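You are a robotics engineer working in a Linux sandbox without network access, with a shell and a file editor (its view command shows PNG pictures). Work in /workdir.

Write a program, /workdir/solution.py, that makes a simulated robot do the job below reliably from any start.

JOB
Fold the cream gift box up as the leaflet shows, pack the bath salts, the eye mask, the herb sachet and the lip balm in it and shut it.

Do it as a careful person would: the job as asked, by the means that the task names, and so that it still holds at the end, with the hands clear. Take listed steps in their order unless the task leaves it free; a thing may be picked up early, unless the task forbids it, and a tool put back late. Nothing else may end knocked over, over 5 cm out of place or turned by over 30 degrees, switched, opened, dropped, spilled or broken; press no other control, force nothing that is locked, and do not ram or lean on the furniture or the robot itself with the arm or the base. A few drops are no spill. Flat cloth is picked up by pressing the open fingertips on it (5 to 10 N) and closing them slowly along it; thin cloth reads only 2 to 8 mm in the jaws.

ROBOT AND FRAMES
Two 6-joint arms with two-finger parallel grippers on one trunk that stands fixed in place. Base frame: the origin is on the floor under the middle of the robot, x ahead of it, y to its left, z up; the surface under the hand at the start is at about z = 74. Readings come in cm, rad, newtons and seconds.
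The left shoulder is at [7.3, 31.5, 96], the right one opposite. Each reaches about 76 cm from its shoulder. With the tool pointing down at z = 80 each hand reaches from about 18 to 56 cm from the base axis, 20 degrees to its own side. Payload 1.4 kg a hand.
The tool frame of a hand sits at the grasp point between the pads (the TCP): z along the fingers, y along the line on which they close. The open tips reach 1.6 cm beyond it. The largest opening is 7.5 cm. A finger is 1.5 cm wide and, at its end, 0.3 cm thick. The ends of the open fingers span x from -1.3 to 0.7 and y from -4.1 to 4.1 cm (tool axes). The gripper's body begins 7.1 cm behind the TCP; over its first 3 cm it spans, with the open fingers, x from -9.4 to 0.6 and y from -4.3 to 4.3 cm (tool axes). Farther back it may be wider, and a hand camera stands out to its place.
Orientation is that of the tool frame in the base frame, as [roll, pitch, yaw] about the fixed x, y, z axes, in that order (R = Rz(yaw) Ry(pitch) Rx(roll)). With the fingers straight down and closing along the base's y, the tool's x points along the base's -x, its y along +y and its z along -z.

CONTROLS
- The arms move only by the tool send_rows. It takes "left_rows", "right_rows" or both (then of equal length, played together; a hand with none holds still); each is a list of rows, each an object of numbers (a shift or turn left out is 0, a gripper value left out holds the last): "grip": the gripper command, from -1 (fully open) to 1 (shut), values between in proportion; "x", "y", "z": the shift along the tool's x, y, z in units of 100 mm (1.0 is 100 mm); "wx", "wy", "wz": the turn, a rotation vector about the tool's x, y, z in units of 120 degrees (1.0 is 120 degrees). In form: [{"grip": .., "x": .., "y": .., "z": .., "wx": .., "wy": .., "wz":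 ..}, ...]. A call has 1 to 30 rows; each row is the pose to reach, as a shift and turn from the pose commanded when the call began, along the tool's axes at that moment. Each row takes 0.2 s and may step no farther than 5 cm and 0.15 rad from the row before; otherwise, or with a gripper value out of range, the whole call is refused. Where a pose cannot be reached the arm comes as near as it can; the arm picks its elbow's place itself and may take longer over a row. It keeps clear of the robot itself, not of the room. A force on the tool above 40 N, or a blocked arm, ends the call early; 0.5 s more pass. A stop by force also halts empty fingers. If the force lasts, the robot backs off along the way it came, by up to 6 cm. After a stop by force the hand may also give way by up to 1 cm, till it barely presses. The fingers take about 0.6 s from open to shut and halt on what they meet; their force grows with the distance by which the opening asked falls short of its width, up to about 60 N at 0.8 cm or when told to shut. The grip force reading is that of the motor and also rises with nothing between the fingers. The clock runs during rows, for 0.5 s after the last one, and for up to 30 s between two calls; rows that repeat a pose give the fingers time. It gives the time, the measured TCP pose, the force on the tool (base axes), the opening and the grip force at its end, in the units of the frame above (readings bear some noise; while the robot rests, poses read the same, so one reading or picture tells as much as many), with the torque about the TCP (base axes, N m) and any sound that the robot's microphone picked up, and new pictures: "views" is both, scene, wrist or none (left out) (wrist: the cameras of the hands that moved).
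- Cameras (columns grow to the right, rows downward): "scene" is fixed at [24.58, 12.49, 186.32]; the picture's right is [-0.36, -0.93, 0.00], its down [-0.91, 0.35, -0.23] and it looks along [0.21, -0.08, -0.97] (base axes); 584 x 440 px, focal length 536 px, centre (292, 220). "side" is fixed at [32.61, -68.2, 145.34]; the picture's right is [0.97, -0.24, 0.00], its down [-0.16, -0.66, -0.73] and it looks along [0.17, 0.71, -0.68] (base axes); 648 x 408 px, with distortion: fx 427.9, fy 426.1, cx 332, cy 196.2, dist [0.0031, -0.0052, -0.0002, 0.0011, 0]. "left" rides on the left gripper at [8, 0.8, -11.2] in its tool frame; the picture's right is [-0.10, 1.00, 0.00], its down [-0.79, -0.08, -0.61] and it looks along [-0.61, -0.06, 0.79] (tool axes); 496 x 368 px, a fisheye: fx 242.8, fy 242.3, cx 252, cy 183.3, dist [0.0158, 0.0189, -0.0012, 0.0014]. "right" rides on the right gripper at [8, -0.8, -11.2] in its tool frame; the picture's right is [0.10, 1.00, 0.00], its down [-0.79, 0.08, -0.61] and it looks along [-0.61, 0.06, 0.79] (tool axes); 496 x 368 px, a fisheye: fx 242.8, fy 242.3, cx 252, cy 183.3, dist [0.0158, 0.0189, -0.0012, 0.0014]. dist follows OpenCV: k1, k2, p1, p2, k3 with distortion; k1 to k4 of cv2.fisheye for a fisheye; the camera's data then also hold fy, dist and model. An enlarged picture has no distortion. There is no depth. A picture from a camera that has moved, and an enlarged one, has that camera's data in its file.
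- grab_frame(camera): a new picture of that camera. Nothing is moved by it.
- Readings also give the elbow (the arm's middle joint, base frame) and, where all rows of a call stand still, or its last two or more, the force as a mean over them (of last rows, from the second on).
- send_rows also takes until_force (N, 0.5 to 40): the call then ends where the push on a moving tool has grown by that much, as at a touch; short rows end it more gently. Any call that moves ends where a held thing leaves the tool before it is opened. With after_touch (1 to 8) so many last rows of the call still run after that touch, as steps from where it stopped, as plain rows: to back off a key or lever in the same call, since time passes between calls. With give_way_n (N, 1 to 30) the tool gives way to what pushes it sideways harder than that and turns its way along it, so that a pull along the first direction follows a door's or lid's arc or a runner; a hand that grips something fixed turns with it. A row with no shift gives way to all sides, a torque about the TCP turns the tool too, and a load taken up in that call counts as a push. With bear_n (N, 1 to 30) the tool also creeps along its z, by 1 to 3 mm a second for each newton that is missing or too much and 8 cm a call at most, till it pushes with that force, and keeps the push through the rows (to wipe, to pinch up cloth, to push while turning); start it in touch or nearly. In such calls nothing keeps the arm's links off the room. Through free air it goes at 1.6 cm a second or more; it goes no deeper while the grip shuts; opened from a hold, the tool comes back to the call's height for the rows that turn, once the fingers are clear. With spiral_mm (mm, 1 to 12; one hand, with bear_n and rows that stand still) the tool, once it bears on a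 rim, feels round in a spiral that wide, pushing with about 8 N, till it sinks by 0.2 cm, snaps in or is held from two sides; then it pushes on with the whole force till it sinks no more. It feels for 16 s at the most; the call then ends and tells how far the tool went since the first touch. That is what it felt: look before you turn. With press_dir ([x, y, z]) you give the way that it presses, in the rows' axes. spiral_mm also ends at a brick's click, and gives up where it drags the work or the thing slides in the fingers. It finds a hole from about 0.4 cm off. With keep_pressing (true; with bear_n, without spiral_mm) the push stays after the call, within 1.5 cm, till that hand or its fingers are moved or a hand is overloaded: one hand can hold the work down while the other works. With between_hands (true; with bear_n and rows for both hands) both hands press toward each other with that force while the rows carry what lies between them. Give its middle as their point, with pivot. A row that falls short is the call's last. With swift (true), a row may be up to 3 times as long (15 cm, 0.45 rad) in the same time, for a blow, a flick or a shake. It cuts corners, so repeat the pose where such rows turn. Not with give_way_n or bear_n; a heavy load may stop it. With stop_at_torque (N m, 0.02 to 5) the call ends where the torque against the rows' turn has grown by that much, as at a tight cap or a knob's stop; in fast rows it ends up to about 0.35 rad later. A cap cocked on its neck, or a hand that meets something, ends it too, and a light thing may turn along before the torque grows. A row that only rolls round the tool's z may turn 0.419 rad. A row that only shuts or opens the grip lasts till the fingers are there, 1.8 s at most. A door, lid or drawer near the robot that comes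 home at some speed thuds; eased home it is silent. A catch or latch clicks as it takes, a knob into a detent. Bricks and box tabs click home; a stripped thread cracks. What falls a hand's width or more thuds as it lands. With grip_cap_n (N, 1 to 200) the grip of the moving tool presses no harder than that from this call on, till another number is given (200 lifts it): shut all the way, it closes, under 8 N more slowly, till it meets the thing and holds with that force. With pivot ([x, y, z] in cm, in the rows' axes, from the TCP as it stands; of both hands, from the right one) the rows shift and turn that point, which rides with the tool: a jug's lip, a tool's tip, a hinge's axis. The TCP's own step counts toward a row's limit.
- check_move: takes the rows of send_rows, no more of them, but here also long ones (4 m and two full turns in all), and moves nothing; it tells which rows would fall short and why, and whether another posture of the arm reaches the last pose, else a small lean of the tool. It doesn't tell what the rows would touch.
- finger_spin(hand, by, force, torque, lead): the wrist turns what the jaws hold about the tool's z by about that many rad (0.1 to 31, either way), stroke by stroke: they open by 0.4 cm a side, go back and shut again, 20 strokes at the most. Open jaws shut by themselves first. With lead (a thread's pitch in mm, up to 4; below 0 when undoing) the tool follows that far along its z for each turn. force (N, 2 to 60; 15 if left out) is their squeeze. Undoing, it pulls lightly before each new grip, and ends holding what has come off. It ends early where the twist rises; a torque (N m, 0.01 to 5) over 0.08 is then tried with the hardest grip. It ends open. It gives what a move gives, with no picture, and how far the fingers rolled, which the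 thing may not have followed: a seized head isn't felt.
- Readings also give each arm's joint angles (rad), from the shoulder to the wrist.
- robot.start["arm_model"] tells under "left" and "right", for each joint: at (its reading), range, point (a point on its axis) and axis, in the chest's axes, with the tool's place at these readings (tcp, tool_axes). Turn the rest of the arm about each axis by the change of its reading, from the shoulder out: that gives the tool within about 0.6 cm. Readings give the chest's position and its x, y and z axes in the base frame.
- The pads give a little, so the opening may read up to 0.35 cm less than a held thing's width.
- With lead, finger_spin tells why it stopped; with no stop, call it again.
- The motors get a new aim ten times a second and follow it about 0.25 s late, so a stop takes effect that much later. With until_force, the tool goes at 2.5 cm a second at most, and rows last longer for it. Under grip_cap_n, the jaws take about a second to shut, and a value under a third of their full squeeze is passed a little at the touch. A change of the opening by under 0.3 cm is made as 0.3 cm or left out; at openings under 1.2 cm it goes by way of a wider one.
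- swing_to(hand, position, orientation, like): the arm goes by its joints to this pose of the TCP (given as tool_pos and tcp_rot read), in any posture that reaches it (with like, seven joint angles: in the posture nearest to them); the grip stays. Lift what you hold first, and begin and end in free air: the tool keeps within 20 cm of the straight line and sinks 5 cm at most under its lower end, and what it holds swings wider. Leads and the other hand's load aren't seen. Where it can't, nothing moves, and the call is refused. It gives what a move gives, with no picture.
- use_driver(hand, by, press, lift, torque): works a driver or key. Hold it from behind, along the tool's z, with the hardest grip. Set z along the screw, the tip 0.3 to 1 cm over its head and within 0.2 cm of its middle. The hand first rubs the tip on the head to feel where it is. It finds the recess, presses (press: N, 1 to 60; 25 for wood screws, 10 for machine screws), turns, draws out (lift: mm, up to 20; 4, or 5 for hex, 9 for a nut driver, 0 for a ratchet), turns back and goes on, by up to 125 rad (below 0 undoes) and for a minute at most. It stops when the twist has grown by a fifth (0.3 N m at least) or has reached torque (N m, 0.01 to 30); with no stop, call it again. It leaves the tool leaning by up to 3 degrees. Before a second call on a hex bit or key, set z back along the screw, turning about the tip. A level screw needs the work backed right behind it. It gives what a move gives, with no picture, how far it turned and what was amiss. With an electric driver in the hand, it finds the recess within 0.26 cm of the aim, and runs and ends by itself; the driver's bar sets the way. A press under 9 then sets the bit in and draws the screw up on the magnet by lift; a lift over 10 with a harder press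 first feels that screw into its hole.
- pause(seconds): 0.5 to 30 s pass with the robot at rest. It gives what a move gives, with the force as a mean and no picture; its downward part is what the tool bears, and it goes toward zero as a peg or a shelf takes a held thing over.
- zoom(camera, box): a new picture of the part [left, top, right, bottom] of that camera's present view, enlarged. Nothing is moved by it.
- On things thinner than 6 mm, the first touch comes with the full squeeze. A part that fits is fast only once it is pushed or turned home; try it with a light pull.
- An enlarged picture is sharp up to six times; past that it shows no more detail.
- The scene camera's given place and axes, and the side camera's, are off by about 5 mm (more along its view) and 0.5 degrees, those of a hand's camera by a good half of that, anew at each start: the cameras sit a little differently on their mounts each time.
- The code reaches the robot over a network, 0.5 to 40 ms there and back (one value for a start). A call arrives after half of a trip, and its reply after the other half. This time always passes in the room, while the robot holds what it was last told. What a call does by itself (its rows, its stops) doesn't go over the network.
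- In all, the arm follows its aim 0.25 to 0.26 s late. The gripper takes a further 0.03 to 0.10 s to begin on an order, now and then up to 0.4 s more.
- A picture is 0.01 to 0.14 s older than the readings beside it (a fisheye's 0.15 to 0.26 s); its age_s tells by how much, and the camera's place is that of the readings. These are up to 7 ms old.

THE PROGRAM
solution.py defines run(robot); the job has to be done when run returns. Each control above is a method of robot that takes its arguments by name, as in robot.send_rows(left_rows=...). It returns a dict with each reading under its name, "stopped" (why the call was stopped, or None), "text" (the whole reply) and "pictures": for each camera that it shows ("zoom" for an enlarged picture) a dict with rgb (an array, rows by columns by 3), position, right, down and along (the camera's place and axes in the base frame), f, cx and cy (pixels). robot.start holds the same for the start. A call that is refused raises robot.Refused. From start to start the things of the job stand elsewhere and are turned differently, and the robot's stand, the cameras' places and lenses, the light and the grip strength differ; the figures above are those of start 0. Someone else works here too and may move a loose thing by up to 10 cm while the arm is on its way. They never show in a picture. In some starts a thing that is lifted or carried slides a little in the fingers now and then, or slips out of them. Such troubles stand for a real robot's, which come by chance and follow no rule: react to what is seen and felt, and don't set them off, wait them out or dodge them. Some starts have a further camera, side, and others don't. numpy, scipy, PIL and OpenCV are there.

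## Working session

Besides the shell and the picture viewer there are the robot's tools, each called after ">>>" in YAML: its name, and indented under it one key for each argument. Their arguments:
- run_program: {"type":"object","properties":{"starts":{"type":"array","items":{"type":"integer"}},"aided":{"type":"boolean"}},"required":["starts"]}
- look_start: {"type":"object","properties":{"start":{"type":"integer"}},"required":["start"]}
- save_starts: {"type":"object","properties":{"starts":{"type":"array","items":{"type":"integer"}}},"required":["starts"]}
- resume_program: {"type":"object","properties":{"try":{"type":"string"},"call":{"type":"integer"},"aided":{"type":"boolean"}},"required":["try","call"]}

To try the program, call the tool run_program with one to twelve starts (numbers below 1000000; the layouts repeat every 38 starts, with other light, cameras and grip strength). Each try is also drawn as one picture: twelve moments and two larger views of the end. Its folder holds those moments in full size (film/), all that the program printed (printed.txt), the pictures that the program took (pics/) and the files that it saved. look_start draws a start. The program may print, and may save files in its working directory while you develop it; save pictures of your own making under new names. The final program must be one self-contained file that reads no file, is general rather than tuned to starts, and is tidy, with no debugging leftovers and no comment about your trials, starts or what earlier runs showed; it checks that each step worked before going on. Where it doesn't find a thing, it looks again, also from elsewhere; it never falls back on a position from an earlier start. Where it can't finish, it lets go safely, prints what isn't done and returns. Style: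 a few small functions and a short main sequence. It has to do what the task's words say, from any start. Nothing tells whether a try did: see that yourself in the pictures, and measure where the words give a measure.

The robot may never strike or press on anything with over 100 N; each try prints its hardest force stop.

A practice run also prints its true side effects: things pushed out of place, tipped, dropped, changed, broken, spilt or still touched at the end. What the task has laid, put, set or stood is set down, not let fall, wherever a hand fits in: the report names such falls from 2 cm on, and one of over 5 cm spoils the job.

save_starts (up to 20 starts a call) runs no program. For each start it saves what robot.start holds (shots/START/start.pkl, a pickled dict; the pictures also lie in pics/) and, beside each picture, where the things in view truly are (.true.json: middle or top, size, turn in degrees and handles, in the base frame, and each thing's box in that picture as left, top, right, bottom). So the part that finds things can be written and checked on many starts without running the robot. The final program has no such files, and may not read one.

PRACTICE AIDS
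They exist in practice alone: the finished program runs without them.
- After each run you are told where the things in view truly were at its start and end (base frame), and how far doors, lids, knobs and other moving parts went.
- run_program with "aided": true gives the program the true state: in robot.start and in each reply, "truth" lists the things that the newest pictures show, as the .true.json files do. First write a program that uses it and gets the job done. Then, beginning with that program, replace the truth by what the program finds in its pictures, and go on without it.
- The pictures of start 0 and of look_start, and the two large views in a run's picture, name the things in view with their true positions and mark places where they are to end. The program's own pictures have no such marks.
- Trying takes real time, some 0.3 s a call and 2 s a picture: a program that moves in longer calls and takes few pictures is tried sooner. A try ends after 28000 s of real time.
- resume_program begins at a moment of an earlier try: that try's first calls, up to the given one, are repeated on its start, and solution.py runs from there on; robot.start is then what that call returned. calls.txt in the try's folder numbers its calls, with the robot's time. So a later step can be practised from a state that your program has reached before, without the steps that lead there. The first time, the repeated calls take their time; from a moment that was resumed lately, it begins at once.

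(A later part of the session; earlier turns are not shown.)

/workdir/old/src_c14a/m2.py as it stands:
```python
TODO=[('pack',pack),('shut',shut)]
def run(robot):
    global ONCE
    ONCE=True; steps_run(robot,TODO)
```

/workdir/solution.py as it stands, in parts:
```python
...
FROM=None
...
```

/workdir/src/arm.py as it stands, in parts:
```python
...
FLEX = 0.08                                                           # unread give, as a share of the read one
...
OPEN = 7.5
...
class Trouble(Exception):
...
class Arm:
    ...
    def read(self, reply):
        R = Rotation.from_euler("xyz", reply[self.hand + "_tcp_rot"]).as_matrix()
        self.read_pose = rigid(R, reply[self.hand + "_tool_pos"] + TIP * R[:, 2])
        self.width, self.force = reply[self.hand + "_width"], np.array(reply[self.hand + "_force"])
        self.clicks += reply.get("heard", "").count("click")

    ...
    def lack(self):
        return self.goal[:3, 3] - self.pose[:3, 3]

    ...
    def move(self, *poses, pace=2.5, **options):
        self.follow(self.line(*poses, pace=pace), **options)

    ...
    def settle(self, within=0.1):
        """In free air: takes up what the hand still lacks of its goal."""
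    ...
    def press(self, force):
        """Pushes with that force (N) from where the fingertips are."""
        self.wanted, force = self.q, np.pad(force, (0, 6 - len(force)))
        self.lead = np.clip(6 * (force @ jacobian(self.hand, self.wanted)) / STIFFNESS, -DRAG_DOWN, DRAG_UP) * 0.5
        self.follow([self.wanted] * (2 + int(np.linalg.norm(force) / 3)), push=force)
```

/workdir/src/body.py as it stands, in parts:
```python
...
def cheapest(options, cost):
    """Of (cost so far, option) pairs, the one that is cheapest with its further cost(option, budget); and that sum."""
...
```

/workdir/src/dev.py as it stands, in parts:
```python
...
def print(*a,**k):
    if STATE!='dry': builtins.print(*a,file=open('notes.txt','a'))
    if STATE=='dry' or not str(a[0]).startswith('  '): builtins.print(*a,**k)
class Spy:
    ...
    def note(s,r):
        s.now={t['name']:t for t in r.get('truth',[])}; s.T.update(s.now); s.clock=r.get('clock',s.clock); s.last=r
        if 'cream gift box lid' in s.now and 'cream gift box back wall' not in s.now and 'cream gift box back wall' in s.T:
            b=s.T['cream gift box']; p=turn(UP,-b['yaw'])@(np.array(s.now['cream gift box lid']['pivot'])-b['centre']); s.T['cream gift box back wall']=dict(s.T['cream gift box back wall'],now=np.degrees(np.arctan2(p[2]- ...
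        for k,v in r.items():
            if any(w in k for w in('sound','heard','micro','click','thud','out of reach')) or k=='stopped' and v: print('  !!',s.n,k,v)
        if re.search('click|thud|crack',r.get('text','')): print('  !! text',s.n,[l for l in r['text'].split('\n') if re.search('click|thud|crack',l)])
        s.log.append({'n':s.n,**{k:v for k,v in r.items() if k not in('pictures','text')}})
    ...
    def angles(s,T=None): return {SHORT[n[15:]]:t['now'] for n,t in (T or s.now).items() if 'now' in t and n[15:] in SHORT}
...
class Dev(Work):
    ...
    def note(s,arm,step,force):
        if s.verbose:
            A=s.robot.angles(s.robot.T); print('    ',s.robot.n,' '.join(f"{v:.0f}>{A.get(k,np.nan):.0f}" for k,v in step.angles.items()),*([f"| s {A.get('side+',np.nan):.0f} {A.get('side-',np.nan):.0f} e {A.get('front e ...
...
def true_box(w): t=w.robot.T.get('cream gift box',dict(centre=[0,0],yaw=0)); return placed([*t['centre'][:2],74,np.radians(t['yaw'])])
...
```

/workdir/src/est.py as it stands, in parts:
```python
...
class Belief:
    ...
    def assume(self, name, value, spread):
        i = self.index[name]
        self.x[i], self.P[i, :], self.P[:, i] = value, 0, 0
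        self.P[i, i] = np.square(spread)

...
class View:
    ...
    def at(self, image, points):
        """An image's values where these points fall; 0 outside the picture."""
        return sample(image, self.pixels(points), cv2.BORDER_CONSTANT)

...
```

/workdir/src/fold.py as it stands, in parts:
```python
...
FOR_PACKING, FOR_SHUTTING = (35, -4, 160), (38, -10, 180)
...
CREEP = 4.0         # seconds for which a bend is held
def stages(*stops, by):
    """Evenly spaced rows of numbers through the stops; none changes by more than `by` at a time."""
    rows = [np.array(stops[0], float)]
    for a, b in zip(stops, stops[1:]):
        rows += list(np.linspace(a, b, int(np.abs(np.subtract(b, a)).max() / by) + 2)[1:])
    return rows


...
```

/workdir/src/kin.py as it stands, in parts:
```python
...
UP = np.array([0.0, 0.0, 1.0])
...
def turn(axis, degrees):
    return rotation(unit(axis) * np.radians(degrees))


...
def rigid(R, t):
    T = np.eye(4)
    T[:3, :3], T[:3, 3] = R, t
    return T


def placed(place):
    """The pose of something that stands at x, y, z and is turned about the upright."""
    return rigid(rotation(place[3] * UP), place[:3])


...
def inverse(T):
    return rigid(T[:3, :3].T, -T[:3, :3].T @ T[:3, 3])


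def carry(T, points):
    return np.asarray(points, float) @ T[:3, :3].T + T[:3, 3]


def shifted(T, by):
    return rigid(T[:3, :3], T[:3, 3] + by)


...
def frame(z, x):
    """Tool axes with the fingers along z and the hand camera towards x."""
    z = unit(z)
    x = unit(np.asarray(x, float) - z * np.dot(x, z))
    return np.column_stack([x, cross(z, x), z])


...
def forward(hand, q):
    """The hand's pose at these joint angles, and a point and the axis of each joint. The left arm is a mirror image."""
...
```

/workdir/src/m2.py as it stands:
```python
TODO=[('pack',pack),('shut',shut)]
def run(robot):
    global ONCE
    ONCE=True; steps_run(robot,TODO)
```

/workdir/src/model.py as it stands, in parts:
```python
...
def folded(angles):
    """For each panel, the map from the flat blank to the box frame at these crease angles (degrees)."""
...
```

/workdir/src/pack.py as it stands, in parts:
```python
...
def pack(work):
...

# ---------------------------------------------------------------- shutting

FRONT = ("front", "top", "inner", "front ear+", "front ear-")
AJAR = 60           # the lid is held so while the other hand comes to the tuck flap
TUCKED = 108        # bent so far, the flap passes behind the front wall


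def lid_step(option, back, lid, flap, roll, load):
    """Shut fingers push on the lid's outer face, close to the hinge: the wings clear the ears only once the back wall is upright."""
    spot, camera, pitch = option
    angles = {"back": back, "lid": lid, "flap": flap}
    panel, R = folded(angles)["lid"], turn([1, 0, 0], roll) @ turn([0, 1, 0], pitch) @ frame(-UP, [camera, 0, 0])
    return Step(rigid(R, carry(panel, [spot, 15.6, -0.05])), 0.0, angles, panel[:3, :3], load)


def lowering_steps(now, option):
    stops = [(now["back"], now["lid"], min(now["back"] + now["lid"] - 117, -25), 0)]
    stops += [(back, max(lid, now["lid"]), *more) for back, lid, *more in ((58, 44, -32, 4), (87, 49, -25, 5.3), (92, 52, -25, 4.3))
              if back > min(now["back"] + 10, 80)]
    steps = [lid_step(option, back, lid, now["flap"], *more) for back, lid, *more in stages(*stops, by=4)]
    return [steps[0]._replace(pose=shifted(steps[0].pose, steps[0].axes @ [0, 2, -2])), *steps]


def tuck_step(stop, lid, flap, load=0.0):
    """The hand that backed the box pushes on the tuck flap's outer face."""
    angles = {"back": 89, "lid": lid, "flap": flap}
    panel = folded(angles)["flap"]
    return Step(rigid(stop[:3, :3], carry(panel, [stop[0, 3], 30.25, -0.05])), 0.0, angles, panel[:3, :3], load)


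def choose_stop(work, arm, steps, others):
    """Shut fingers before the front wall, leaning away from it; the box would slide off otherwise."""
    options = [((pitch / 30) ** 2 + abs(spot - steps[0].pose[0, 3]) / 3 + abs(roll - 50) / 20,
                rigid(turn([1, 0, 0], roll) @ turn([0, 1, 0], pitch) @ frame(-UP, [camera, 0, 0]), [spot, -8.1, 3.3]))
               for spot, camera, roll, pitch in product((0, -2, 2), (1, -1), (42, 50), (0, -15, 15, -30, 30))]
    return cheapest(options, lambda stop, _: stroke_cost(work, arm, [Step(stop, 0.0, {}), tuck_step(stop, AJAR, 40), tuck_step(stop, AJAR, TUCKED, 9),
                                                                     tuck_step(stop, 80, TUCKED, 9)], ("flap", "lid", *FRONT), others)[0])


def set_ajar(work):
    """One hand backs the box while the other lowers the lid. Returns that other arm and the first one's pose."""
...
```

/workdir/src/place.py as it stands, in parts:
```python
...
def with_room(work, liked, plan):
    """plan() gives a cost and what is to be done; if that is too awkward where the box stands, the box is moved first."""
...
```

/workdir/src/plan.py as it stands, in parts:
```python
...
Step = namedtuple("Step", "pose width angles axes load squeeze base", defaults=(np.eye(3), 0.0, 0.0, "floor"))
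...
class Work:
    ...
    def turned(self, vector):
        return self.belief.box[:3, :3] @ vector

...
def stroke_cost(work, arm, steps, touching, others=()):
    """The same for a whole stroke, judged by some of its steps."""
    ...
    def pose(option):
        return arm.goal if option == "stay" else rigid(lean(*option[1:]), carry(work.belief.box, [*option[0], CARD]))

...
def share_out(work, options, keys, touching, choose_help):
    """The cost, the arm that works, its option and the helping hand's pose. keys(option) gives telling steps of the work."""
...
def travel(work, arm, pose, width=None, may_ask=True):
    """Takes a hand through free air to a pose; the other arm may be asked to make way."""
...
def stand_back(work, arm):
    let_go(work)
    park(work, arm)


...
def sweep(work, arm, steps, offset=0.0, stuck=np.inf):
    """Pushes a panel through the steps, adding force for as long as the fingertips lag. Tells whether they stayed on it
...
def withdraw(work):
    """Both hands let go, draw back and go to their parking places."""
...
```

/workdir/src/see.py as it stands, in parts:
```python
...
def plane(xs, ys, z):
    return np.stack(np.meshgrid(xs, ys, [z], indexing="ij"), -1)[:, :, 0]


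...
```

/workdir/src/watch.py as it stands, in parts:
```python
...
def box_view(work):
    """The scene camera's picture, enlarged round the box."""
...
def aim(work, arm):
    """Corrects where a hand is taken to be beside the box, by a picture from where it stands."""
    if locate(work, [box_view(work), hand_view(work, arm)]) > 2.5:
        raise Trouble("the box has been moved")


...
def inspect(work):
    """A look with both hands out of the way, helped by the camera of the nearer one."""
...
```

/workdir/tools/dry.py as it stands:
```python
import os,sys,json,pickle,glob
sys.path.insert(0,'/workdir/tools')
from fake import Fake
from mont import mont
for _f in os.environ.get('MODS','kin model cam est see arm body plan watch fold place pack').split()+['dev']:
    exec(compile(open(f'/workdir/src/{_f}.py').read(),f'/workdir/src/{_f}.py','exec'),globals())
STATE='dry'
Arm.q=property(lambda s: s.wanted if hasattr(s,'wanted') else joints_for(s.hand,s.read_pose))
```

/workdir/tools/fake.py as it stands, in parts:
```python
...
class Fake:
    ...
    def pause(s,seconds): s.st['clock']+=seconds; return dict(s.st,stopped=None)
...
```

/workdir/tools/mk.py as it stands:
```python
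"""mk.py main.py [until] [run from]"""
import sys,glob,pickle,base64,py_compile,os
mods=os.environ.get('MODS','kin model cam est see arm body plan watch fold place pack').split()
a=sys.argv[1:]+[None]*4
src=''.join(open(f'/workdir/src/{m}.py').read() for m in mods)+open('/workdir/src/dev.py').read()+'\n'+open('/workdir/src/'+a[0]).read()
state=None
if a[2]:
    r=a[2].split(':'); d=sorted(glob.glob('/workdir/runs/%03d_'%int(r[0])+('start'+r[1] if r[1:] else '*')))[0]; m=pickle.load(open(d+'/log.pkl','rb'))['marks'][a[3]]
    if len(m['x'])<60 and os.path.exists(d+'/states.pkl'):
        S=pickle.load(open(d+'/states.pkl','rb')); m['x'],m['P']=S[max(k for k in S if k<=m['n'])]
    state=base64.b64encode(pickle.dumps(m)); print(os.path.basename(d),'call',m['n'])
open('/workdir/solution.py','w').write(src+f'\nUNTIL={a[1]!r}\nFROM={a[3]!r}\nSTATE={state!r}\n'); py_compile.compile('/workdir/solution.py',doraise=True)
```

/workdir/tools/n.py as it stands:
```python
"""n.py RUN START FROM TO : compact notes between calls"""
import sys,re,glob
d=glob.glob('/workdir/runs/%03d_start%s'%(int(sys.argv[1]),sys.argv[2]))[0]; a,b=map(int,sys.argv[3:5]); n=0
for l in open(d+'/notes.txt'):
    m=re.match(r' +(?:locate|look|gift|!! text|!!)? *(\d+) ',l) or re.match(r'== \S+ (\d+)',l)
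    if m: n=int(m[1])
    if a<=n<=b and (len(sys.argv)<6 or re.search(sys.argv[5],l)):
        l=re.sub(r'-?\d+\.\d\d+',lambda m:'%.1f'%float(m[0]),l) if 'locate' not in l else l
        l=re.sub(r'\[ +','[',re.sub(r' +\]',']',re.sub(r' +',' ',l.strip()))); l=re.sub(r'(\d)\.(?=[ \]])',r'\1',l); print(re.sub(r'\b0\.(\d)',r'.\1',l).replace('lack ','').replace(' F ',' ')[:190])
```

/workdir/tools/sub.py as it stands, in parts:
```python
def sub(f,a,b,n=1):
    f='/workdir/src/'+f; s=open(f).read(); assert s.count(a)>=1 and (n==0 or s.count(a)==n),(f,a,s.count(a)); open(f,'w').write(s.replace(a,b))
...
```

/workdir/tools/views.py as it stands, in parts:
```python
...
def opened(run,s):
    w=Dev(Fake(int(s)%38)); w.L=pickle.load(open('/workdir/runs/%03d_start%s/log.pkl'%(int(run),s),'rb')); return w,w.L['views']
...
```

View /tmp/m.png

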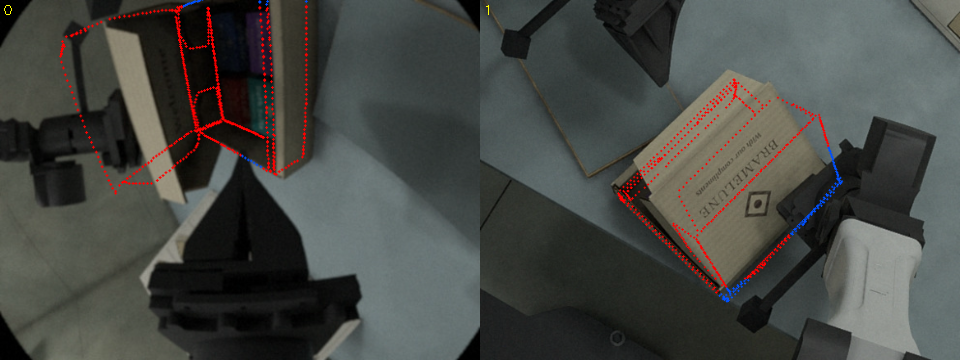

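```bash
cd /workdir && cat > tools/sh.py <<'EOF'
"""sh.py RUN START [FROM TO] [thr]: both fingertips in the TRUE box frame (less the belief's offset at the last view) during shutting"""
exec(open('/workdir/tools/views.py').read())
w,V=opened(*sys.argv[1:3]); L=w.L; a=int(sys.argv[3]) if sys.argv[3:] else L['marks']['pack']['n']; b=int(sys.argv[4]) if sys.argv[4:] else a+110
thr=float(sys.argv[5]) if sys.argv[5:] else 8
J={j[0]:j for j in L['joints']}; T={}; last=None; push={}; aimq={}
for r in L['log']:
    w.robot.T=T; w.robot.log=[]; n=r['n']
    import io,contextlib
    with contextlib.redirect_stdout(io.StringIO()): w.robot.note(r)
    if n in J: push[J[n][1]]=J[n][7]; aimq[J[n][1]]=J[n]
    if not a<=n<=b or n not in J: continue
    v=next((v for v in V if v['n']>n),V[-1]); w.belief.x=v['x'].copy(); v0=[u for u in V if u['n']<=n][-1]
    t0=v0['T']['cream gift box']; B=true_box(w)@inverse(placed([*t0['centre'][:2],74,np.radians(t0['yaw'])]))@w.belief.box
    A=w.robot.angles(T); ang=np.array([A.get(k,0) for k in('back','lid','flap')]); s=''; vec=[*ang]
    for h in('right','left'):
        _,_,_,q,qa,_,lead,p,f=aimq[h]; q=q-FLEX*(qa-q-lead); p3=carry(inverse(B),forward(h,q+w.belief[h])[0][:3,3]); F=(B[:3,:3].T@p[:3])
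        s+=' | %s %.1f %.1f %.1f F %.0f %.0f'%(h[0],*p3,*F[1:]); vec+=[*(F[1:]*3)]
        if h=='right': s+=' d %.1f'%np.linalg.norm((p3-carry(folded(A)['back'],[0,12.81,.15]))[1:])
    if last is None or np.abs(vec-last).max()>thr: last=np.array(vec); builtins.print(n,'%.0f %.0f %.0f'%tuple(ang)+s,'box %.1f'%carry(inverse(w.belief.box),B[:3,3])[1])
EOF
python3 tools/sh.py 92 41 800 860; echo; python3 tools/sh.py 91 49 661 715 12
```

```text
800 18 21 62 | r -2.3 17.9 3.1 F 0 0 d 5.5 | l -1.6 -8.2 2.9 F 0 0 box 0.0
803 28 21 62 | r -1.8 14.4 4.5 F -1 0 d 2.9 | l -1.6 -7.9 2.9 F 0 0 box -0.2
806 40 23 62 | r -1.9 13.3 5.7 F -2 0 d 2.9 | l -1.6 -7.9 2.9 F 0 0 box -0.3
809 50 26 62 | r -2.1 11.9 6.6 F -3 -1 d 2.8 | l -1.6 -7.8 2.9 F 0 0 box -0.4
812 60 29 62 | r -2.0 10.5 7.2 F -4 -2 d 2.8 | l -1.8 -7.8 2.9 F 0 0 box -0.4
815 70 30 62 | r -1.9 9.3 7.3 F -4 -3 d 2.5 | l -1.8 -7.8 2.9 F 0 0 box -0.4
817 79 31 62 | r -1.8 8.3 7.2 F -4 -3 d 2.4 | l -1.8 -7.8 2.9 F 0 0 box -0.4
819 89 31 62 | r -1.6 7.2 6.9 F -4 -3 d 2.0 | l -1.6 -7.8 2.9 F 0 0 box -0.4
822 90 41 62 | r -1.6 6.7 6.7 F -4 -2 d 2.0 | l -1.6 -7.6 2.9 F 0 0 box -0.6
835 90 43 72 | r -1.6 6.8 6.6 F -4 -2 d 1.9 | l -1.7 -4.3 14.4 F 1 -1 box -0.0
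837 90 43 82 | r -1.6 6.8 6.6 F -4 -2 d 1.9 | l -1.7 -4.0 14.1 F 2 -2 box -0.0
839 90 43 94 | r -1.6 6.8 6.6 F -4 -2 d 1.9 | l -1.7 -3.7 13.6 F 4 -2 box -0.0
842 90 44 103 | r -1.7 6.5 6.7 F -5 -5 d 2.2 | l -1.6 -3.5 13.2 F 5 -2 box -0.0
844 90 42 116 | r -1.7 6.5 6.7 F -5 -5 d 2.2 | l -1.5 -2.8 13.1 F 7 -1 box -0.0
845 90 41 125 | r -1.7 6.5 6.7 F -5 -5 d 2.2 | l -1.1 -2.4 13.0 F 8 -1 box -0.0
847 91 40 130 | r -1.6 6.5 6.8 F -8 -7 d 2.2 | l -0.9 -2.1 12.8 F 8 -2 box -0.0
849 91 40 121 | r -1.6 6.6 6.8 F -8 -7 d 2.2 | l -0.8 -2.6 11.6 F 8 -1 box -0.1
851 90 40 75 | r -2.4 7.3 6.8 F -8 -7 d 1.8 | l -0.7 -2.3 10.2 F 7 -3 box -1.0
858 90 40 73 | r -2.4 7.3 6.8 F -8 -7 d 1.8 | l -1.9 -7.7 6.2 F 0 0 box -1.0

661 16 31 78 | r 0.1 17.5 3.6 F 0 0 d 5.3 | l 0.0 -8.0 3.1 F 0 0 box 0.0
666 34 36 78 | r -0.0 13.3 5.4 F -1 1 d 2.8 | l 0.0 -7.9 3.1 F 0 0 box -0.1
670 48 44 78 | r -0.2 11.4 6.6 F -3 -1 d 2.8 | l 0.2 -7.9 3.1 F 0 0 box -0.1
674 63 51 78 | r 0.3 9.3 7.2 F -4 -3 d 2.8 | l 0.1 -7.9 3.1 F 0 0 box -0.1
678 77 53 78 | r 0.3 7.4 7.3 F -4 -4 d 2.8 | l 0.1 -7.9 3.1 F 0 0 box -0.1
682 90 61 78 | r 0.3 5.5 6.5 F -3 -5 d 2.8 | l 0.1 -7.9 3.1 F 0 0 box -0.1
695 90 66 91 | r 0.4 5.5 6.4 F -2 -4 d 2.7 | l -0.0 -6.6 8.6 F 2 -1 box -0.0
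697 90 71 100 | r 0.4 5.4 6.1 F -7 -7 d 2.7 | l 0.0 -6.3 8.6 F 3 -1 box -0.0
702 90 71 118 | r 0.4 5.4 6.1 F -7 -7 d 2.7 | l 0.0 -6.0 8.5 F 6 -0 box -0.0
709 87 84 114 | r 0.4 5.4 6.2 F -10 -9 d 3.0 | l 0.2 -6.2 5.6 F 7 -0 box -0.0
710 88 83 93 | r 0.3 5.6 6.2 F -10 -9 d 2.7 | l 0.3 -8.6 5.9 F 0 0 box -0.2
712 89 94 86 | r 0.2 5.6 6.2 F -10 -9 d 2.7 | l 0.2 -4.6 4.5 F 0 -5 box -0.2
713 89 94 86 | r 0.2 5.6 6.2 F -10 -9 d 2.7 | l 0.2 -4.5 4.6 F 0 -11 box -0.2
715 88 94 86 | r 0.9 5.3 5.5 F 0 0 d 2.7 | l 0.2 -4.5 4.6 F 0 -11 box -0.2
```

```bash
cd /workdir && python3 tools/sh.py 92 41 895 945 14; for s in 46 48 65; do echo $s; python3 tools/sh.py 92 $s | awk '$2>75' | awk 'NR%2==1'; done
```

```text
895 46 23 73 | r 2.9 15.3 7.0 F 0 0 d 5.2 | l 2.3 -8.1 2.7 F 0 0 box -0.0
899 62 23 73 | r 1.9 10.7 7.3 F -3 -2 d 2.9 | l 2.3 -8.1 2.7 F 0 0 box -0.0
904 78 26 73 | r 2.5 8.6 7.0 F -4 -4 d 2.1 | l 2.3 -8.1 2.7 F 0 0 box -0.0
909 90 40 73 | r 2.3 6.6 6.8 F -4 -4 d 2.2 | l 2.3 -8.0 2.7 F 0 0 box -0.1
925 90 51 91 | r 2.2 6.3 6.5 F -4 -2 d 2.2 | l 2.1 -5.3 11.8 F 3 -1 box -0.1
930 90 51 112 | r 2.2 6.2 6.6 F -5 -5 d 2.3 | l 2.4 -4.4 11.3 F 5 -2 box -0.1
934 90 50 133 | r 2.2 6.2 6.6 F -5 -5 d 2.3 | l 2.6 -3.4 11.3 F 8 -1 box -0.1
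939 90 50 111 | r 2.1 6.4 6.6 F -8 -7 d 2.2 | l 3.1 -3.5 8.3 F 7 -2 box -0.2
941 90 50 96 | r 2.1 6.4 6.6 F -8 -7 d 2.2 | l 2.9 -3.6 6.8 F 7 -1 box -0.2
943 90 53 78 | r 1.8 6.5 6.6 F -8 -7 d 2.1 | l 2.0 -8.2 6.1 F 0 0 box -0.3
944 91 50 99 | r 1.8 6.6 6.6 F -8 -7 d 2.0 | l 2.1 -5.2 10.0 F 0 0 box -0.4
46
764 76 36 59 | r 0.5 8.6 7.1 F -4 -3 d 2.2 | l 0.1 -7.7 3.3 F 0 0 box 0.0
770 90 48 59 | r 0.2 6.3 6.8 F -3 -4 d 2.3 | l -0.1 -7.7 3.3 F 0 0 box -0.0
785 90 53 71 | r 0.6 6.9 6.5 F -4 -3 d 1.7 | l 0.2 -5.9 12.6 F 2 -2 box 0.0
790 90 55 91 | r 0.3 5.9 6.8 F -6 -5 d 2.6 | l 0.2 -5.4 11.5 F 4 -3 box 0.0
793 90 52 110 | r 0.3 5.9 6.8 F -6 -5 d 2.6 | l 0.1 -4.4 12.2 F 7 -2 box 0.0
796 90 44 131 | r 0.3 6.1 7.0 F -8 -7 d 2.7 | l 0.5 -2.9 11.3 F 7 -3 box -1.3
799 90 43 84 | r 0.2 6.5 7.0 F -8 -7 d 2.4 | l 0.7 -2.8 9.2 F 7 -3 box -1.7
804 90 44 72 | r -0.0 6.8 7.0 F -8 -7 d 2.3 | l 0.4 -6.6 5.9 F 0 0 box -2.0
808 90 41 89 | r -0.0 7.0 7.0 F -8 -7 d 2.2 | l 0.4 -2.9 3.5 F 0 -5 box -2.2
811 89 42 89 | r 0.1 6.4 7.1 F 0 0 d 2.5 | l 0.2 -2.9 3.5 F 0 -8 box -2.1
48
712 77 57 61 | r 0.1 7.1 7.4 F -6 -2 d 3.1 | l 0.2 -7.6 3.2 F 0 0 box -0.5
716 86 78 61 | r -0.0 5.6 6.1 F -2 -5 d 2.9 | l 0.3 -7.6 3.2 F 0 0 box -0.5
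750 79 59 63 | r 0.6 6.8 7.1 F -3 -4 d 2.9 | l 0.1 -8.0 3.1 F 0 0 box 0.0
763 88 69 76 | r 0.6 5.4 6.4 F -3 -4 d 3.0 | l -0.2 -7.0 9.0 F 1 -0 box 0.0
770 86 75 85 | r 0.6 5.3 6.3 F -6 -5 d 3.3 | l -0.2 -6.1 8.8 F 4 -0 box 0.3
774 86 83 66 | r 0.5 4.4 6.3 F -8 -7 d 4.0 | l -0.0 -6.7 7.1 F 3 -1 box 0.8
777 87 84 55 | r 0.4 3.6 6.3 F -8 -7 d 4.8 | l 0.0 -10.4 5.8 F 0 0 box 1.6
780 87 90 15 | r 0.4 3.5 6.3 F -8 -7 d 4.8 | l 0.1 -6.4 5.7 F 0 -8 box 1.7
65
811 80 49 60 | r 0.1 7.2 7.3 F -3 -4 d 2.8 | l 0.0 -8.3 3.1 F 0 0 box 0.0
816 90 65 60 | r 0.2 5.6 6.5 F -2 -4 d 2.7 | l 0.0 -8.3 3.1 F 0 0 box 0.0
830 90 65 79 | r 0.2 5.9 6.5 F -2 -4 d 2.4 | l 0.2 -6.7 9.5 F 3 -1 box 0.0
832 90 65 88 | r 0.1 5.7 6.6 F -6 -5 d 2.6 | l 0.2 -6.4 9.3 F 4 -1 box 0.0
838 86 76 78 | r 0.3 5.2 6.6 F -8 -7 d 3.5 | l 0.1 -6.1 9.0 F 8 -1 box 0.0
844 86 79 77 | r 0.3 4.7 6.6 F -8 -7 d 3.9 | l 0.0 -6.3 8.1 F 7 -7 box 0.5
851 90 88 18 | r 0.0 4.6 6.6 F -8 -7 d 3.7 | l 0.1 -4.9 5.7 F 0 -5 box 0.6
855 86 83 40 | r 0.8 3.6 6.4 F 0 0 d 4.8 | l 0.2 -8.0 8.1 F 0 0 box 0.6
```

```bash
cd /workdir && tail -32 runs/092_start65/notes.txt | cut -c1-170 | grep -v "^     "; python3 tools/sh.py 92 65 870 930 14
```

```text
  locate 889 [0.64, 0.81] moved 0.1 left [0.12 0.19 0.08] off 0.5 0.1 -0.2 top=77(82) s-=83(89) inner=102(98) fE+=85(90) bE+=85(89) flap=93(53)
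  locate 889 [0.64, 0.83] moved 0.0 left [-0.    0.02  0.01] off 0.5 0.1 -0.2 top=77(82) s-=83(89) inner=102(98) fE+=85(90) bE+=85(89) flap=93(53)
  look 889 expected lid=60 | off 0.5 0.1 -0.2 top=77(82) s-=83(89) inner=102(98) fE+=85(90) bE+=85(89) flap=93(53) lid=65(68)
  locate 924 [0.89] moved 0.5 off 0.4 -0.0 -0.1 top=77(82) s-=83(89) inner=102(98) fE+=85(90) flap=85(29) lid=116(56)
  locate 924 [0.7] moved 0.1 off 0.4 0.0 -0.1 top=77(82) s-=83(89) b=76(53) inner=102(98) fE+=85(90) flap=85(29) lid=96(56)
  locate 927 [0.6, 0.42, 0.77, 0.67] moved 3.8 right [-0.56 -3.06 -0.74] off 0.0 -3.6 -0.1 top=77(82) s-=82(89) b=89(37) fE-=85(90) inner=102(98) fE+=84(90) flap=85(48) l
  locate 927 [0.77, 0.67] moved 0.2 right [-0.05 -0.02 -0.09] off 0.1 -3.7 -0.4 top=77(82) s-=81(89) b=90(37) fE-=85(90) inner=102(98) fE+=83(90) flap=85(48) lid=101(54)
  locate 929 [0.62, 0.46, 0.89, 0.15] moved 0.0 right [-0.07  0.07  0.01] off 0.1 -3.7 -0.5 top=77(82) s-=81(89) b=56(37) fE-=85(90) inner=102(98) fE+=83(90) flap=85(40) 
  locate 929 [0.44, 0.69, 0.86, 0.14] moved 0.1 right [-0.08  0.09  0.01] off 0.1 -3.7 -0.7 f=85(90) top=77(82) s-=80(89) b=89(37) fE-=84(90) inner=102(98) fE+=83(90) fla
  look 929 expected b=88 lid=92 | off 0.1 -3.7 -0.7 f=85(90) top=77(82) s-=80(89) b=89(37) fE-=84(90) inner=102(98) fE+=83(90) flap=85(40) lid=102(41)
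== shut 929 t=1716
  == real 2842 cpu 389 [ 37.24 -13.6  176.33] off 0.1 -3.7 -0.7 f=85(90) top=77(82) s-=80(89) b=89(37) fE-=84(90) inner=102(98) fE+=83(90) flap=85(40) lid=102(41) | f=90 
870 49 51 53 | r 0.2 12.3 8.9 F 0 0 d 5.2 | l -0.2 -8.1 3.5 F 0 0 box 0.1
878 64 54 53 | r -0.4 8.9 7.3 F -1 -2 d 3.0 | l -0.0 -8.2 3.1 F 0 0 box -0.0
883 80 59 53 | r -0.2 6.7 7.1 F -3 -5 d 3.0 | l -0.0 -8.1 3.1 F 0 0 box -0.1
894 85 74 65 | r -0.1 5.2 6.5 F -2 -4 d 3.4 | l -0.1 -6.7 9.1 F 1 -1 box 0.3
901 90 78 53 | r 0.5 2.7 6.5 F -8 -7 d 5.3 | l -0.5 -4.5 9.1 F 3 -0 box -0.4
909 87 91 11 | r 0.6 2.7 6.5 F -8 -7 d 5.6 | l -0.2 -3.9 5.5 F 0 -5 box -0.4
912 87 91 10 | r 0.7 2.5 6.5 F 0 0 d 5.8 | l -0.3 -4.0 5.5 F 0 -8 box -0.4
914 88 90 18 | r 0.6 2.7 11.8 F 0 0 d 8.7 | l -0.3 -4.0 5.7 F 0 0 box -0.4
915 85 72 26 | r 0.6 2.7 11.8 F 0 0 d 8.8 | l -0.3 -3.9 10.7 F 0 0 box -0.4
922 60 58 29 | r 0.5 5.0 15.4 F 0 0 d 12.2 | l 15.6 -52.2 19.9 F 0 0 box -0.4
925 37 58 60 | r 0.2 -0.6 14.0 F 0 0 d 16.5 | l 15.5 -52.4 19.9 F 0 0 box 0.1
928 37 41 40 | r 10.7 30.2 19.9 F 0 0 d 24.9 | l 15.7 -56.0 19.8 F 0 0 box -0.0
```

```bash
cd /workdir && cat > /tmp/e.py <<'EOF'
exec(open('/workdir/tools/sub.py').read())
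s=open('/workdir/src/pack.py').read()
s=s[:s.index('# ---------------------------------------------------------------- shutting')]+'''# ---------------------------------------------------------------- shutting

FRONT = ("front", "top", "inner", "front ear+", "front ear-")
BACK = ("back", "lid", "back ear+", "back ear-")
AJAR = 67           # the lid is held so while the other hand comes to the tuck flap
TUCKED = 110        # bent so far, the flap passes behind the front wall


def rolled(roll, pitch, camera):
    return turn([1, 0, 0], roll) @ turn([0, 1, 0], pitch) @ frame(-UP, [camera, 0, 0])


def lowering_steps(now, spot, pitch, camera):
    """Shut fingers push on the lid close to the hinge: the wings clear the ears only once the back wall is upright."""
    stops, steps = [(now["back"], now["lid"], min(now["back"] + now["lid"] - 117, -25), 0)], []
    stops += [(back, max(lid, now["lid"]), *more) for back, lid, *more in ((58, 42, -32, 3.5), (91, 50, -25, 5))
              if back > min(now["back"] + 10, 80)]
    for back, lid, roll, load in stages(*stops, by=4):
        angles = {"back": back, "lid": lid}
        panel = folded(angles)["lid"]
        steps.append(Step(rigid(rolled(roll, pitch, camera), carry(panel, [spot, 15.7, -0.05])), 0.0, angles, panel[:3, :3], load))
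    return [steps[0]._replace(pose=shifted(steps[0].pose, steps[0].axes @ [0, 2, -2])), *steps]


def astride(lid, spot, pitch, camera, lift=0.0):
    """Open jaws over the hinge: one fingertip holds the lid at that angle, the other backs the wall unless it is lifted."""
    roll = (lid - 104) / 1.06 + 15 * lift
    tip = [spot, 7.9 + 0.9 * lift, 3.6 + 1.7 * lift] - turn([1, 0, 0], roll)[:, 1] * OPEN / 2
    return Step(rigid(rolled(roll, pitch, camera), tip), OPEN, {"back": 89, "lid": lid}, turn([1, 0, 0], 89 + lid), 2.0)


def tuck_step(stop, lid, flap, lever, load=0.0):
    """The hand that backed the box pushes on the tuck flap's outer face, so far from its crease."""
    angles = {"back": 89, "lid": lid, "flap": flap}
    panel = folded(angles)["flap"]
    return Step(rigid(stop[:3, :3], carry(panel, [stop[0, 3], 27.6 + lever, -0.1])), 0.0, angles, panel[:3, :3], load)


def choose_stop(work, arm, steps, others):
    """Shut fingers before the front wall, leaning away from it; the box would slide off otherwise."""
    def cost(stop, budget):
        keys = [Step(stop, 0.0, {}), tuck_step(stop, AJAR - 8, 30, 3), tuck_step(stop, AJAR, TUCKED, 3, 4), tuck_step(stop, 80, TUCKED, 2.6, 4)]
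        return stroke_cost(work, arm, keys, ("flap", "lid", *FRONT), others)[0]

    return cheapest([((pitch / 30) ** 2 + abs(spot - steps[0].pose[0, 3]) / 3 + abs(roll - 50) / 20, rigid(rolled(roll, pitch, camera), [spot, -8.1, 3.3]))
                     for spot, camera, roll, pitch in product((0, -2, 2), (1, -1), (42, 50), (0, -15, 15, -30, 30))], cost)


def feel_lid(work, arm):
    """The lid's angle, as told by the fingertip that lies on it."""
    tips = carry(inverse(work.belief.box) @ arm.pose, [[0, side * OPEN / 2, 0] for side in (1, -1)])
    _, y, z = tips[tips[:, 1].argmin()] - [0, 8.05, 5.2]
    work.belief.assume("back", 89, 0.5)
    work.belief.assume("lid", np.degrees(np.arctan2(z, y)) % 360 - 89, 1.5)
    return work.belief.angles["lid"]


def set_ajar(work):
    """One hand backs the box while the other lowers the lid. Returns that other arm, its option and the first one's pose."""
    def keys(option):
        steps = lowering_steps(work.belief.angles, *option)
        return [astride(85, *option), astride(AJAR, *option), astride(AJAR, *option, 1), *steps[::-4], *steps[:2]]

    options = [((pitch / 25) ** 2 + abs(spot) / 5, (spot, pitch, camera)) for spot, pitch, camera in product((0, -2, 2), (0, 12, -12, 24, -24), (1, -1))]
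    arm, option, stop = with_room(work, FOR_SHUTTING, lambda: share_out(work, options, keys, BACK, choose_stop))
    stand_back(work, arm)
    travel(work, arm.partner, work.belief.box @ shifted(stop, [0, -1.8, 0]), 0)
    aim(work, arm.partner)
    arm.partner.move(work.belief.box @ stop, pace=0.4)
    travel(work, arm, work.belief.box @ lowering_steps(work.belief.angles, *option)[0].pose, 0)
    aim(work, arm)
    if not sweep(work, arm, lowering_steps(work.belief.angles, *option), stuck=2.0):
        raise Trouble("the lid catches on the walls")
    arm.move(work.belief.box @ astride(AJAR, *option, 1).pose, pace=0.15, push=work.turned([0, -2, -2]), width=(0, OPEN), hold=2)
    arm.partner.move(*[work.belief.box @ shifted(stop, [0, -3, up]) for up in (0.5, 7.5)], pace=1.2)
    feel_lid(work, arm)
    work.note(arm, astride(AJAR, *option, 1), work.belief["lid"])
    aim(work, arm)
    sweep(work, arm, [astride(AJAR, *option, lift) for lift in (0.5, 0, 0)])
    if abs(feel_lid(work, arm) - AJAR) > 12:
        raise Trouble("the lid catches on the walls")
    return arm, option, stop


def tuck_in(work, holder, option, stop):
    """One hand bends the tuck flap in and follows it down behind the front wall as the other lowers the lid."""
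    arm, rest, deep = holder.partner, work.belief.angles["flap"], TUCKED + 8 * work.caution
    aim(work, arm)
    lid = work.belief.angles["lid"]
    arm.move(work.belief.box @ tuck_step(stop, lid, rest - 28, 3.0).pose, pace=1.0)
    arm.settle(0.15)
    sweep(work, arm, [tuck_step(stop, lid, *row) for row in stages((rest - 5, 3.0, 0), (deep, 2.5, 3.0), (deep, 2.5, 3.5), by=8)])
    for goal, lever in ((71, 2.3), (75, 2.2), (79, 2.1), (83, 2.0)):
        sweep(work, holder, [astride(goal, *option)._replace(load=4)])
        step = tuck_step(stop, min(feel_lid(work, holder) + 2, 82), deep, lever, 4.0)
        sweep(work, arm, [step])
    arm.move(*[work.belief.box @ shifted(stop, [0, out, 2.6]) for out in (1.1, -0.6)], pace=0.3)


def press_lid(work, arm, stop):
    """Lightly at first: a tuck flap that has stayed outside holds the lid up."""
    arm.move(*[work.belief.box @ shifted(stop, [0, out, up]) for out, up in ((-2, 3), (-2, 7), (3.6, 7))], pace=1.2)
    arm.settle(0.2)
    arm.move(work.belief.box @ shifted(stop, [0, 3.6, 1.8]), pace=0.4, push=-3.5 * UP, hold=2)
    work.note(arm, tuck_step(stop, 90, 90, 0), arm.force)
    if arm.lack[2] < -0.7:
        raise Trouble("the tuck flap catches on the front wall")
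    arm.press(-8 * UP)
    work.robot.pause(seconds=3 * CREEP)
    work.note(arm, tuck_step(stop, 90, 90, 0), arm.force)
    for each in (arm.partner, arm):
        each.press(0 * UP)
        each.move(shifted(each.goal, 3 * UP - 3 * each.goal[:3, 2]), pace=0.7)
        work.note(each, tuck_step(stop, 90, 90, 0), arm.force)


def is_shut(work):
    """Whether the lid hides the gifts and lies level."""
    for name, angle in (("back", 88), ("lid", 93), ("flap", 86)):
        work.belief.assume(name, angle, 0.5)
    withdraw(work)
    view = box_view(work)
    cover = view.at(view.cream, carry(work.belief.box, plane(np.arange(-6, 6.1, 0.5), np.arange(-5, 6.1, 0.5), 5.0))).mean()
    print("  cover", cover)
    if cover < 0.7:
        return False
    work.expected = {"lid": 92}
    inspect(work)
    return work.belief.angles["back"] + work.belief.angles["lid"] > 174


def shut(work):
    try:
        holder, option, stop = set_ajar(work)
        tuck_in(work, holder, option, stop)
        press_lid(work, holder.partner, stop)
        if not is_shut(work):
            raise Trouble("the lid doesn't stay shut")
    finally:
        work.expected = {"back": 48, "lid": 48, "flap": 65}
'''
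open('/workdir/src/pack.py','w').write(s)
EOF
python3 /tmp/e.py && grep -n "def plane" -A3 src/see.py && grep -n "def sample" -A6 src/cam.py && grep -n "def carry" -A3 src/kin.py && python3 tools/mk.py m2.py shut 92:41 pack
```

```text
76:def plane(xs, ys, z):
77-    return np.stack(np.meshgrid(xs, ys, [z], indexing="ij"), -1)[:, :, 0]
78-
79-
32:def sample(image, uv, border=cv2.BORDER_REPLICATE):
33-    uv = np.asarray(uv, np.float32)
34-    flat = uv.reshape(-1, uv.shape[-2], 2) if uv.ndim > 2 else uv[None]
35-    out = cv2.remap(image, flat, None, cv2.INTER_LINEAR, borderMode=border)
36-    return out.reshape(uv.shape[:-1] + image.shape[2:])
62:def carry(T, points):
63-    return np.asarray(points, float) @ T[:3, :3].T + T[:3, 3]
64-
65-
092_start41 call 776
```

```bash
cd /workdir && python3 tools/mk.py m2.py shut 84:49 pack
```

```text
084_start49 call 653
```

>>> resume_program:
  try: "084_start49"
  call: 653
  aided: true

```text
start 49: the program ran to its end; ended at 1251 s after 75 calls; force stops 0; side effects: none; picture: runs/093_start49/film.png
truly, at the start (base frame, cm): cream gift box middle [33.0, -10.9, 74.1], turned 165.0 degrees; bath salts middle [34.1, 39.1, 76.2], turned -174.0 degrees; cream gift box inside top [33.0, -11.1, 74.3], turned 165.0 degrees; eye mask middle [34.0, 31.5, 76.1], turned -179.0 degrees; herb sachet middle [34.8, 16.3, 76.1], turned 180.0 degrees; lip balm middle [34.8, 23.9, 76.2], turned -173.0 degrees; cream gift box right front ear middle [25.1, 2.1, 74.1], turned to -0.0 degrees (shut 90.0, open 0.0); cream gift box front wall middle [35.8, -0.9, 74.1], turned to -0.0 degrees (shut 90.0, open 0.0); cream gift box wall top middle [36.5, 1.8, 74.1], turned to -0.0 degrees (shut 90.0, open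 0.0); cream gift box inner wall middle [37.2, 4.4, 74.1], turned to 0.0 degrees (shut 90.0, open 0.0); cream gift box right side middle [22.3, -8.0, 74.1], turned to -0.0 degrees (shut 90.0, open 0.0); gift board middle [34.6, 27.7, 74.6], turned -177.0 degrees; cream gift box left front ear middle [46.5, -3.7, 74.1], turned to -0.0 degrees (shut 90.0, open 0.0); cream gift box right back ear middle [19.6, -18.0, 74.1], turned to 0.0 degrees (shut 90.0, open 0.0); cream gift box left side middle [43.8, -13.9, 74.1], turned to 0.0 degrees (shut 90.0, open 0.0); cream gift box back wall middle [30.3, -21.0, 74.1], turned to -0.0 degrees (shut 90.0, open 0.0)
truly, at the end (base frame, cm): cream gift box middle [37.3, -9.4, 74.1], turned 178.0 degrees; bath salts middle [33.3, -12.6, 75.3], turned 178.0 degrees; cream gift box inside top [37.3, -9.6, 74.3], turned 178.0 degrees; eye mask middle [33.4, -6.6, 75.2], turned 179.0 degrees; lip balm middle [41.2, -6.8, 75.3], turned 178.0 degrees; gift board middle [34.6, 27.7, 74.6], turned -177.0 degrees; cream gift box right back ear middle [31.1, -16.9, 76.6], turned to 89.4 degrees (shut 90.0, open 0.0); cream gift box back wall middle [37.0, -17.4, 76.6], turned to 87.5 degrees (shut 90.0, open 0.0); cream gift box right lid wing middle [29.0, -9.6, 77.0], turned to 88.1 degrees (shut 90.0, open 0.0); cream gift box lid middle [37.3, -10.1, 78.9], turned to 93.6 degrees (shut 90.0, open 0.0); cream gift box right side middle [28.6, -9.2, 76.6], turned to 89.6 degrees (shut 90.0, open 0.0); cream gift box left lid wing middle [45.5, -10.1, 77.0], turned to 88.5 degrees (shut 90.0, open 0.0); cream gift box left side middle [45.9, -9.7, 76.6], turned to 89.6 degrees (shut 90.0, open 0.0)
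truly, parts that move: cream gift box right front ear turns from 90 (shut) to 0 (open) degrees: -0 at the start, -0 to 89.7 on the way, 89.6 at the end; cream gift box front wall turns from 90 (shut) to 0 (open) degrees: -0 at the start, -0 to 89.5 on the way, 89.5 at the end; cream gift box wall top turns from 90 (shut) to 0 (open) degrees: -0 at the start, -0 to 80.7 on the way, 80.7 at the end; cream gift box inner wall turns from 90 (shut) to 0 (open) degrees: 0 at the start, 0 to 98.4 on the way, 98.4 at the end; cream gift box right side turns from 90 (shut) to 0 (open) degrees: -0 at the start, -0 to 89.6 on the way, 89.6 at the end; cream gift box left front ear turns from 90 (shut) to 0 (open) degrees: -0 at the start, -0 to -0 on the way, -0 at the end; cream gift box right back ear turns from 90 (shut) to 0 (open) degrees: 0 at the start, 0 to 92.4 on the way, 89.4 at the end; cream gift box left side turns from 90 (shut) to 0 (open) degrees: 0 at the start, 0 to 89.6 on the way, 89.6 at the end
== shut 728 t=1251
```

```bash
cd /workdir; python3 tools/n.py 093 49 679 799 | cut -c1-125
```

```text
679 80>77 47>56 [.4 6.9 7.4] [-.4 .2 -.0] [-0 -1.2 4.9]
680 84>80 48>56 [.4 6.5 7.3] [-.4 .1 .0] [-0 -1.3 5]
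681 87>85 49>61 [.4 5.8 7.0] [-.4 .3 .2] [-0 -1.1 5.2]
682 91>90 50>61 [.4 5.3 6.7] [-.4 .5 .3] [-0 -1 5.4]
684 89>90 67>69 [.5 5.2 6.2] [-.5 .1 .3] [71]
locate 686 [.98, .95] moved .3 right [-.13 .24 .01] off -.0 -.2 .0 bE+=85(90) bE-=81(90)
687 89>90 67>68 [.5 4.9 5.9] [-.5 .1 .3] [0 0 2]
688 89>90 67>68 [.6 4.6 5.5] [-.6 .2 .3] [0 -0 2]
689 89>90 67>68 [.6 4.6 5.5] [-.6 .2 .3] [0 -.2 2]
locate 691 [.98, .99] moved .5 left [0 .49 .1] off -.0 -.4 -.2 bE+=85(90) bE-=81(90)
693 89>90 70>68 72>78 [-.1 -7.7 8.3] [.1 -.2 .0] [0 0 0]
694 89>90 70>68 80>78 [-.0 -7.4 8.1] [.0 -.1 .1] [0 .2 .6]
695 89>90 70>68 87>86 [-.1 -7.1 7.9] [.1 -.0 .1] [0 .2 1.2]
696 89>90 70>68 95>94 [.0 -6.7 7.9] [-.0 -.1 0] [0 -.1 1.8]
697 89>90 70>69 102>104 [.1 -6.2 7.9] [-.1 -.2 .0] [0 -0 2.4]
698 89>90 70>69 110>111 [.1 -5.9 8.0] [-.1 -.2 -.1] [0 0 3]
699 89>90 70>69 110>112 [.1 -5.8 8.0] [-.1 -.3 -.1] [0 .2 3.5]
700 89>88 71>74 [.5 5.1 5.5] [-.5 -.4 .0] [0 0 4]
701 89>86 73>76 110>111 [.1 -5.9 7.6] [-.1 -.4 -.3] [-0 -0 4]
702 89>88 75>76 [.5 5.1 5.5] [-.5 -.6 -.2] [-0 0 4]
703 89>86 75>79 110>110 [.1 -6 7.2] [-.1 -.3 -.4] [-0 0 4]
704 89>86 79>81 [.5 5.2 5.3] [-.5 -.8 -.2] [-0 0 4]
705 89>86 79>83 110>102 [.2 -6.2 6.4] [-.2 -.2 -.4] [-0 0 4]
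706 89>90 83>88 [.4 4.9 4.4] [-.4 -.5 .5] [-0 0 4]
707 89>90 82>88 110>92 [.2 -5.7 6.4] [-.2 -.8 -1.0] [-0 0 4]
710 89>89 90>93 90>87 [.2 -4.7 4.7] [-.2 .2 .4] [-.7 1.1 5]
712 89>89 90>93 90>87 [.1 -4.7 4.7] [.1 .0 -.0] [-1.9 1 9.5]
714 89>89 90>94 90>86 [.8 5.8 10.5] [.2 .1 -.3] [-1.9 1 9.5]
716 89>88 90>94 90>86 [.3 -7.1 9.6] [-.2 .1 .1] [1.3 -1.8 -1.3]
cover 1.0
locate 723 [.98] moved .4 off -.0 -.3 .3 bE+=84(89) lid=81(94) bE-=81(89)
locate 723 [.99] moved .0 off -.0 -.3 .3 bE+=83(89) bE-=81(89)
locate 726 [.99, .87] moved .1 right [.04 .2 .21] off -.0 -.2 .2 bE+=83(89) lid=85(94) bE-=82(89)
locate 726 [.98, .99] moved .0 right [.04 .03 .06] off -.0 -.3 .2 bE+=83(89) bE-=82(89)
locate 728 [.98, .87] moved .1 right [.01 -.03 .01] off -.1 -.3 .3 bE+=82(89) lid=85(94) bE-=82(89)
locate 728 [.99, .99] moved .0 right [.05 -.01 .02] off -.0 -.3 .3 bE+=82(89) bE-=82(89)
look 728 expected lid=92 | off -.0 -.3 .3 bE+=82(89) lid=94(94) bE-=82(89)
== shut 728 t=1251
== real 125 cpu 9 [37.2 -9.7 178.3] off -.0 -.3 .3 bE+=82(89) bE-=82(89) | fE+=90 f=90 top=81 inner=98 s+=90 fE-=90 bE+=89 s-
```

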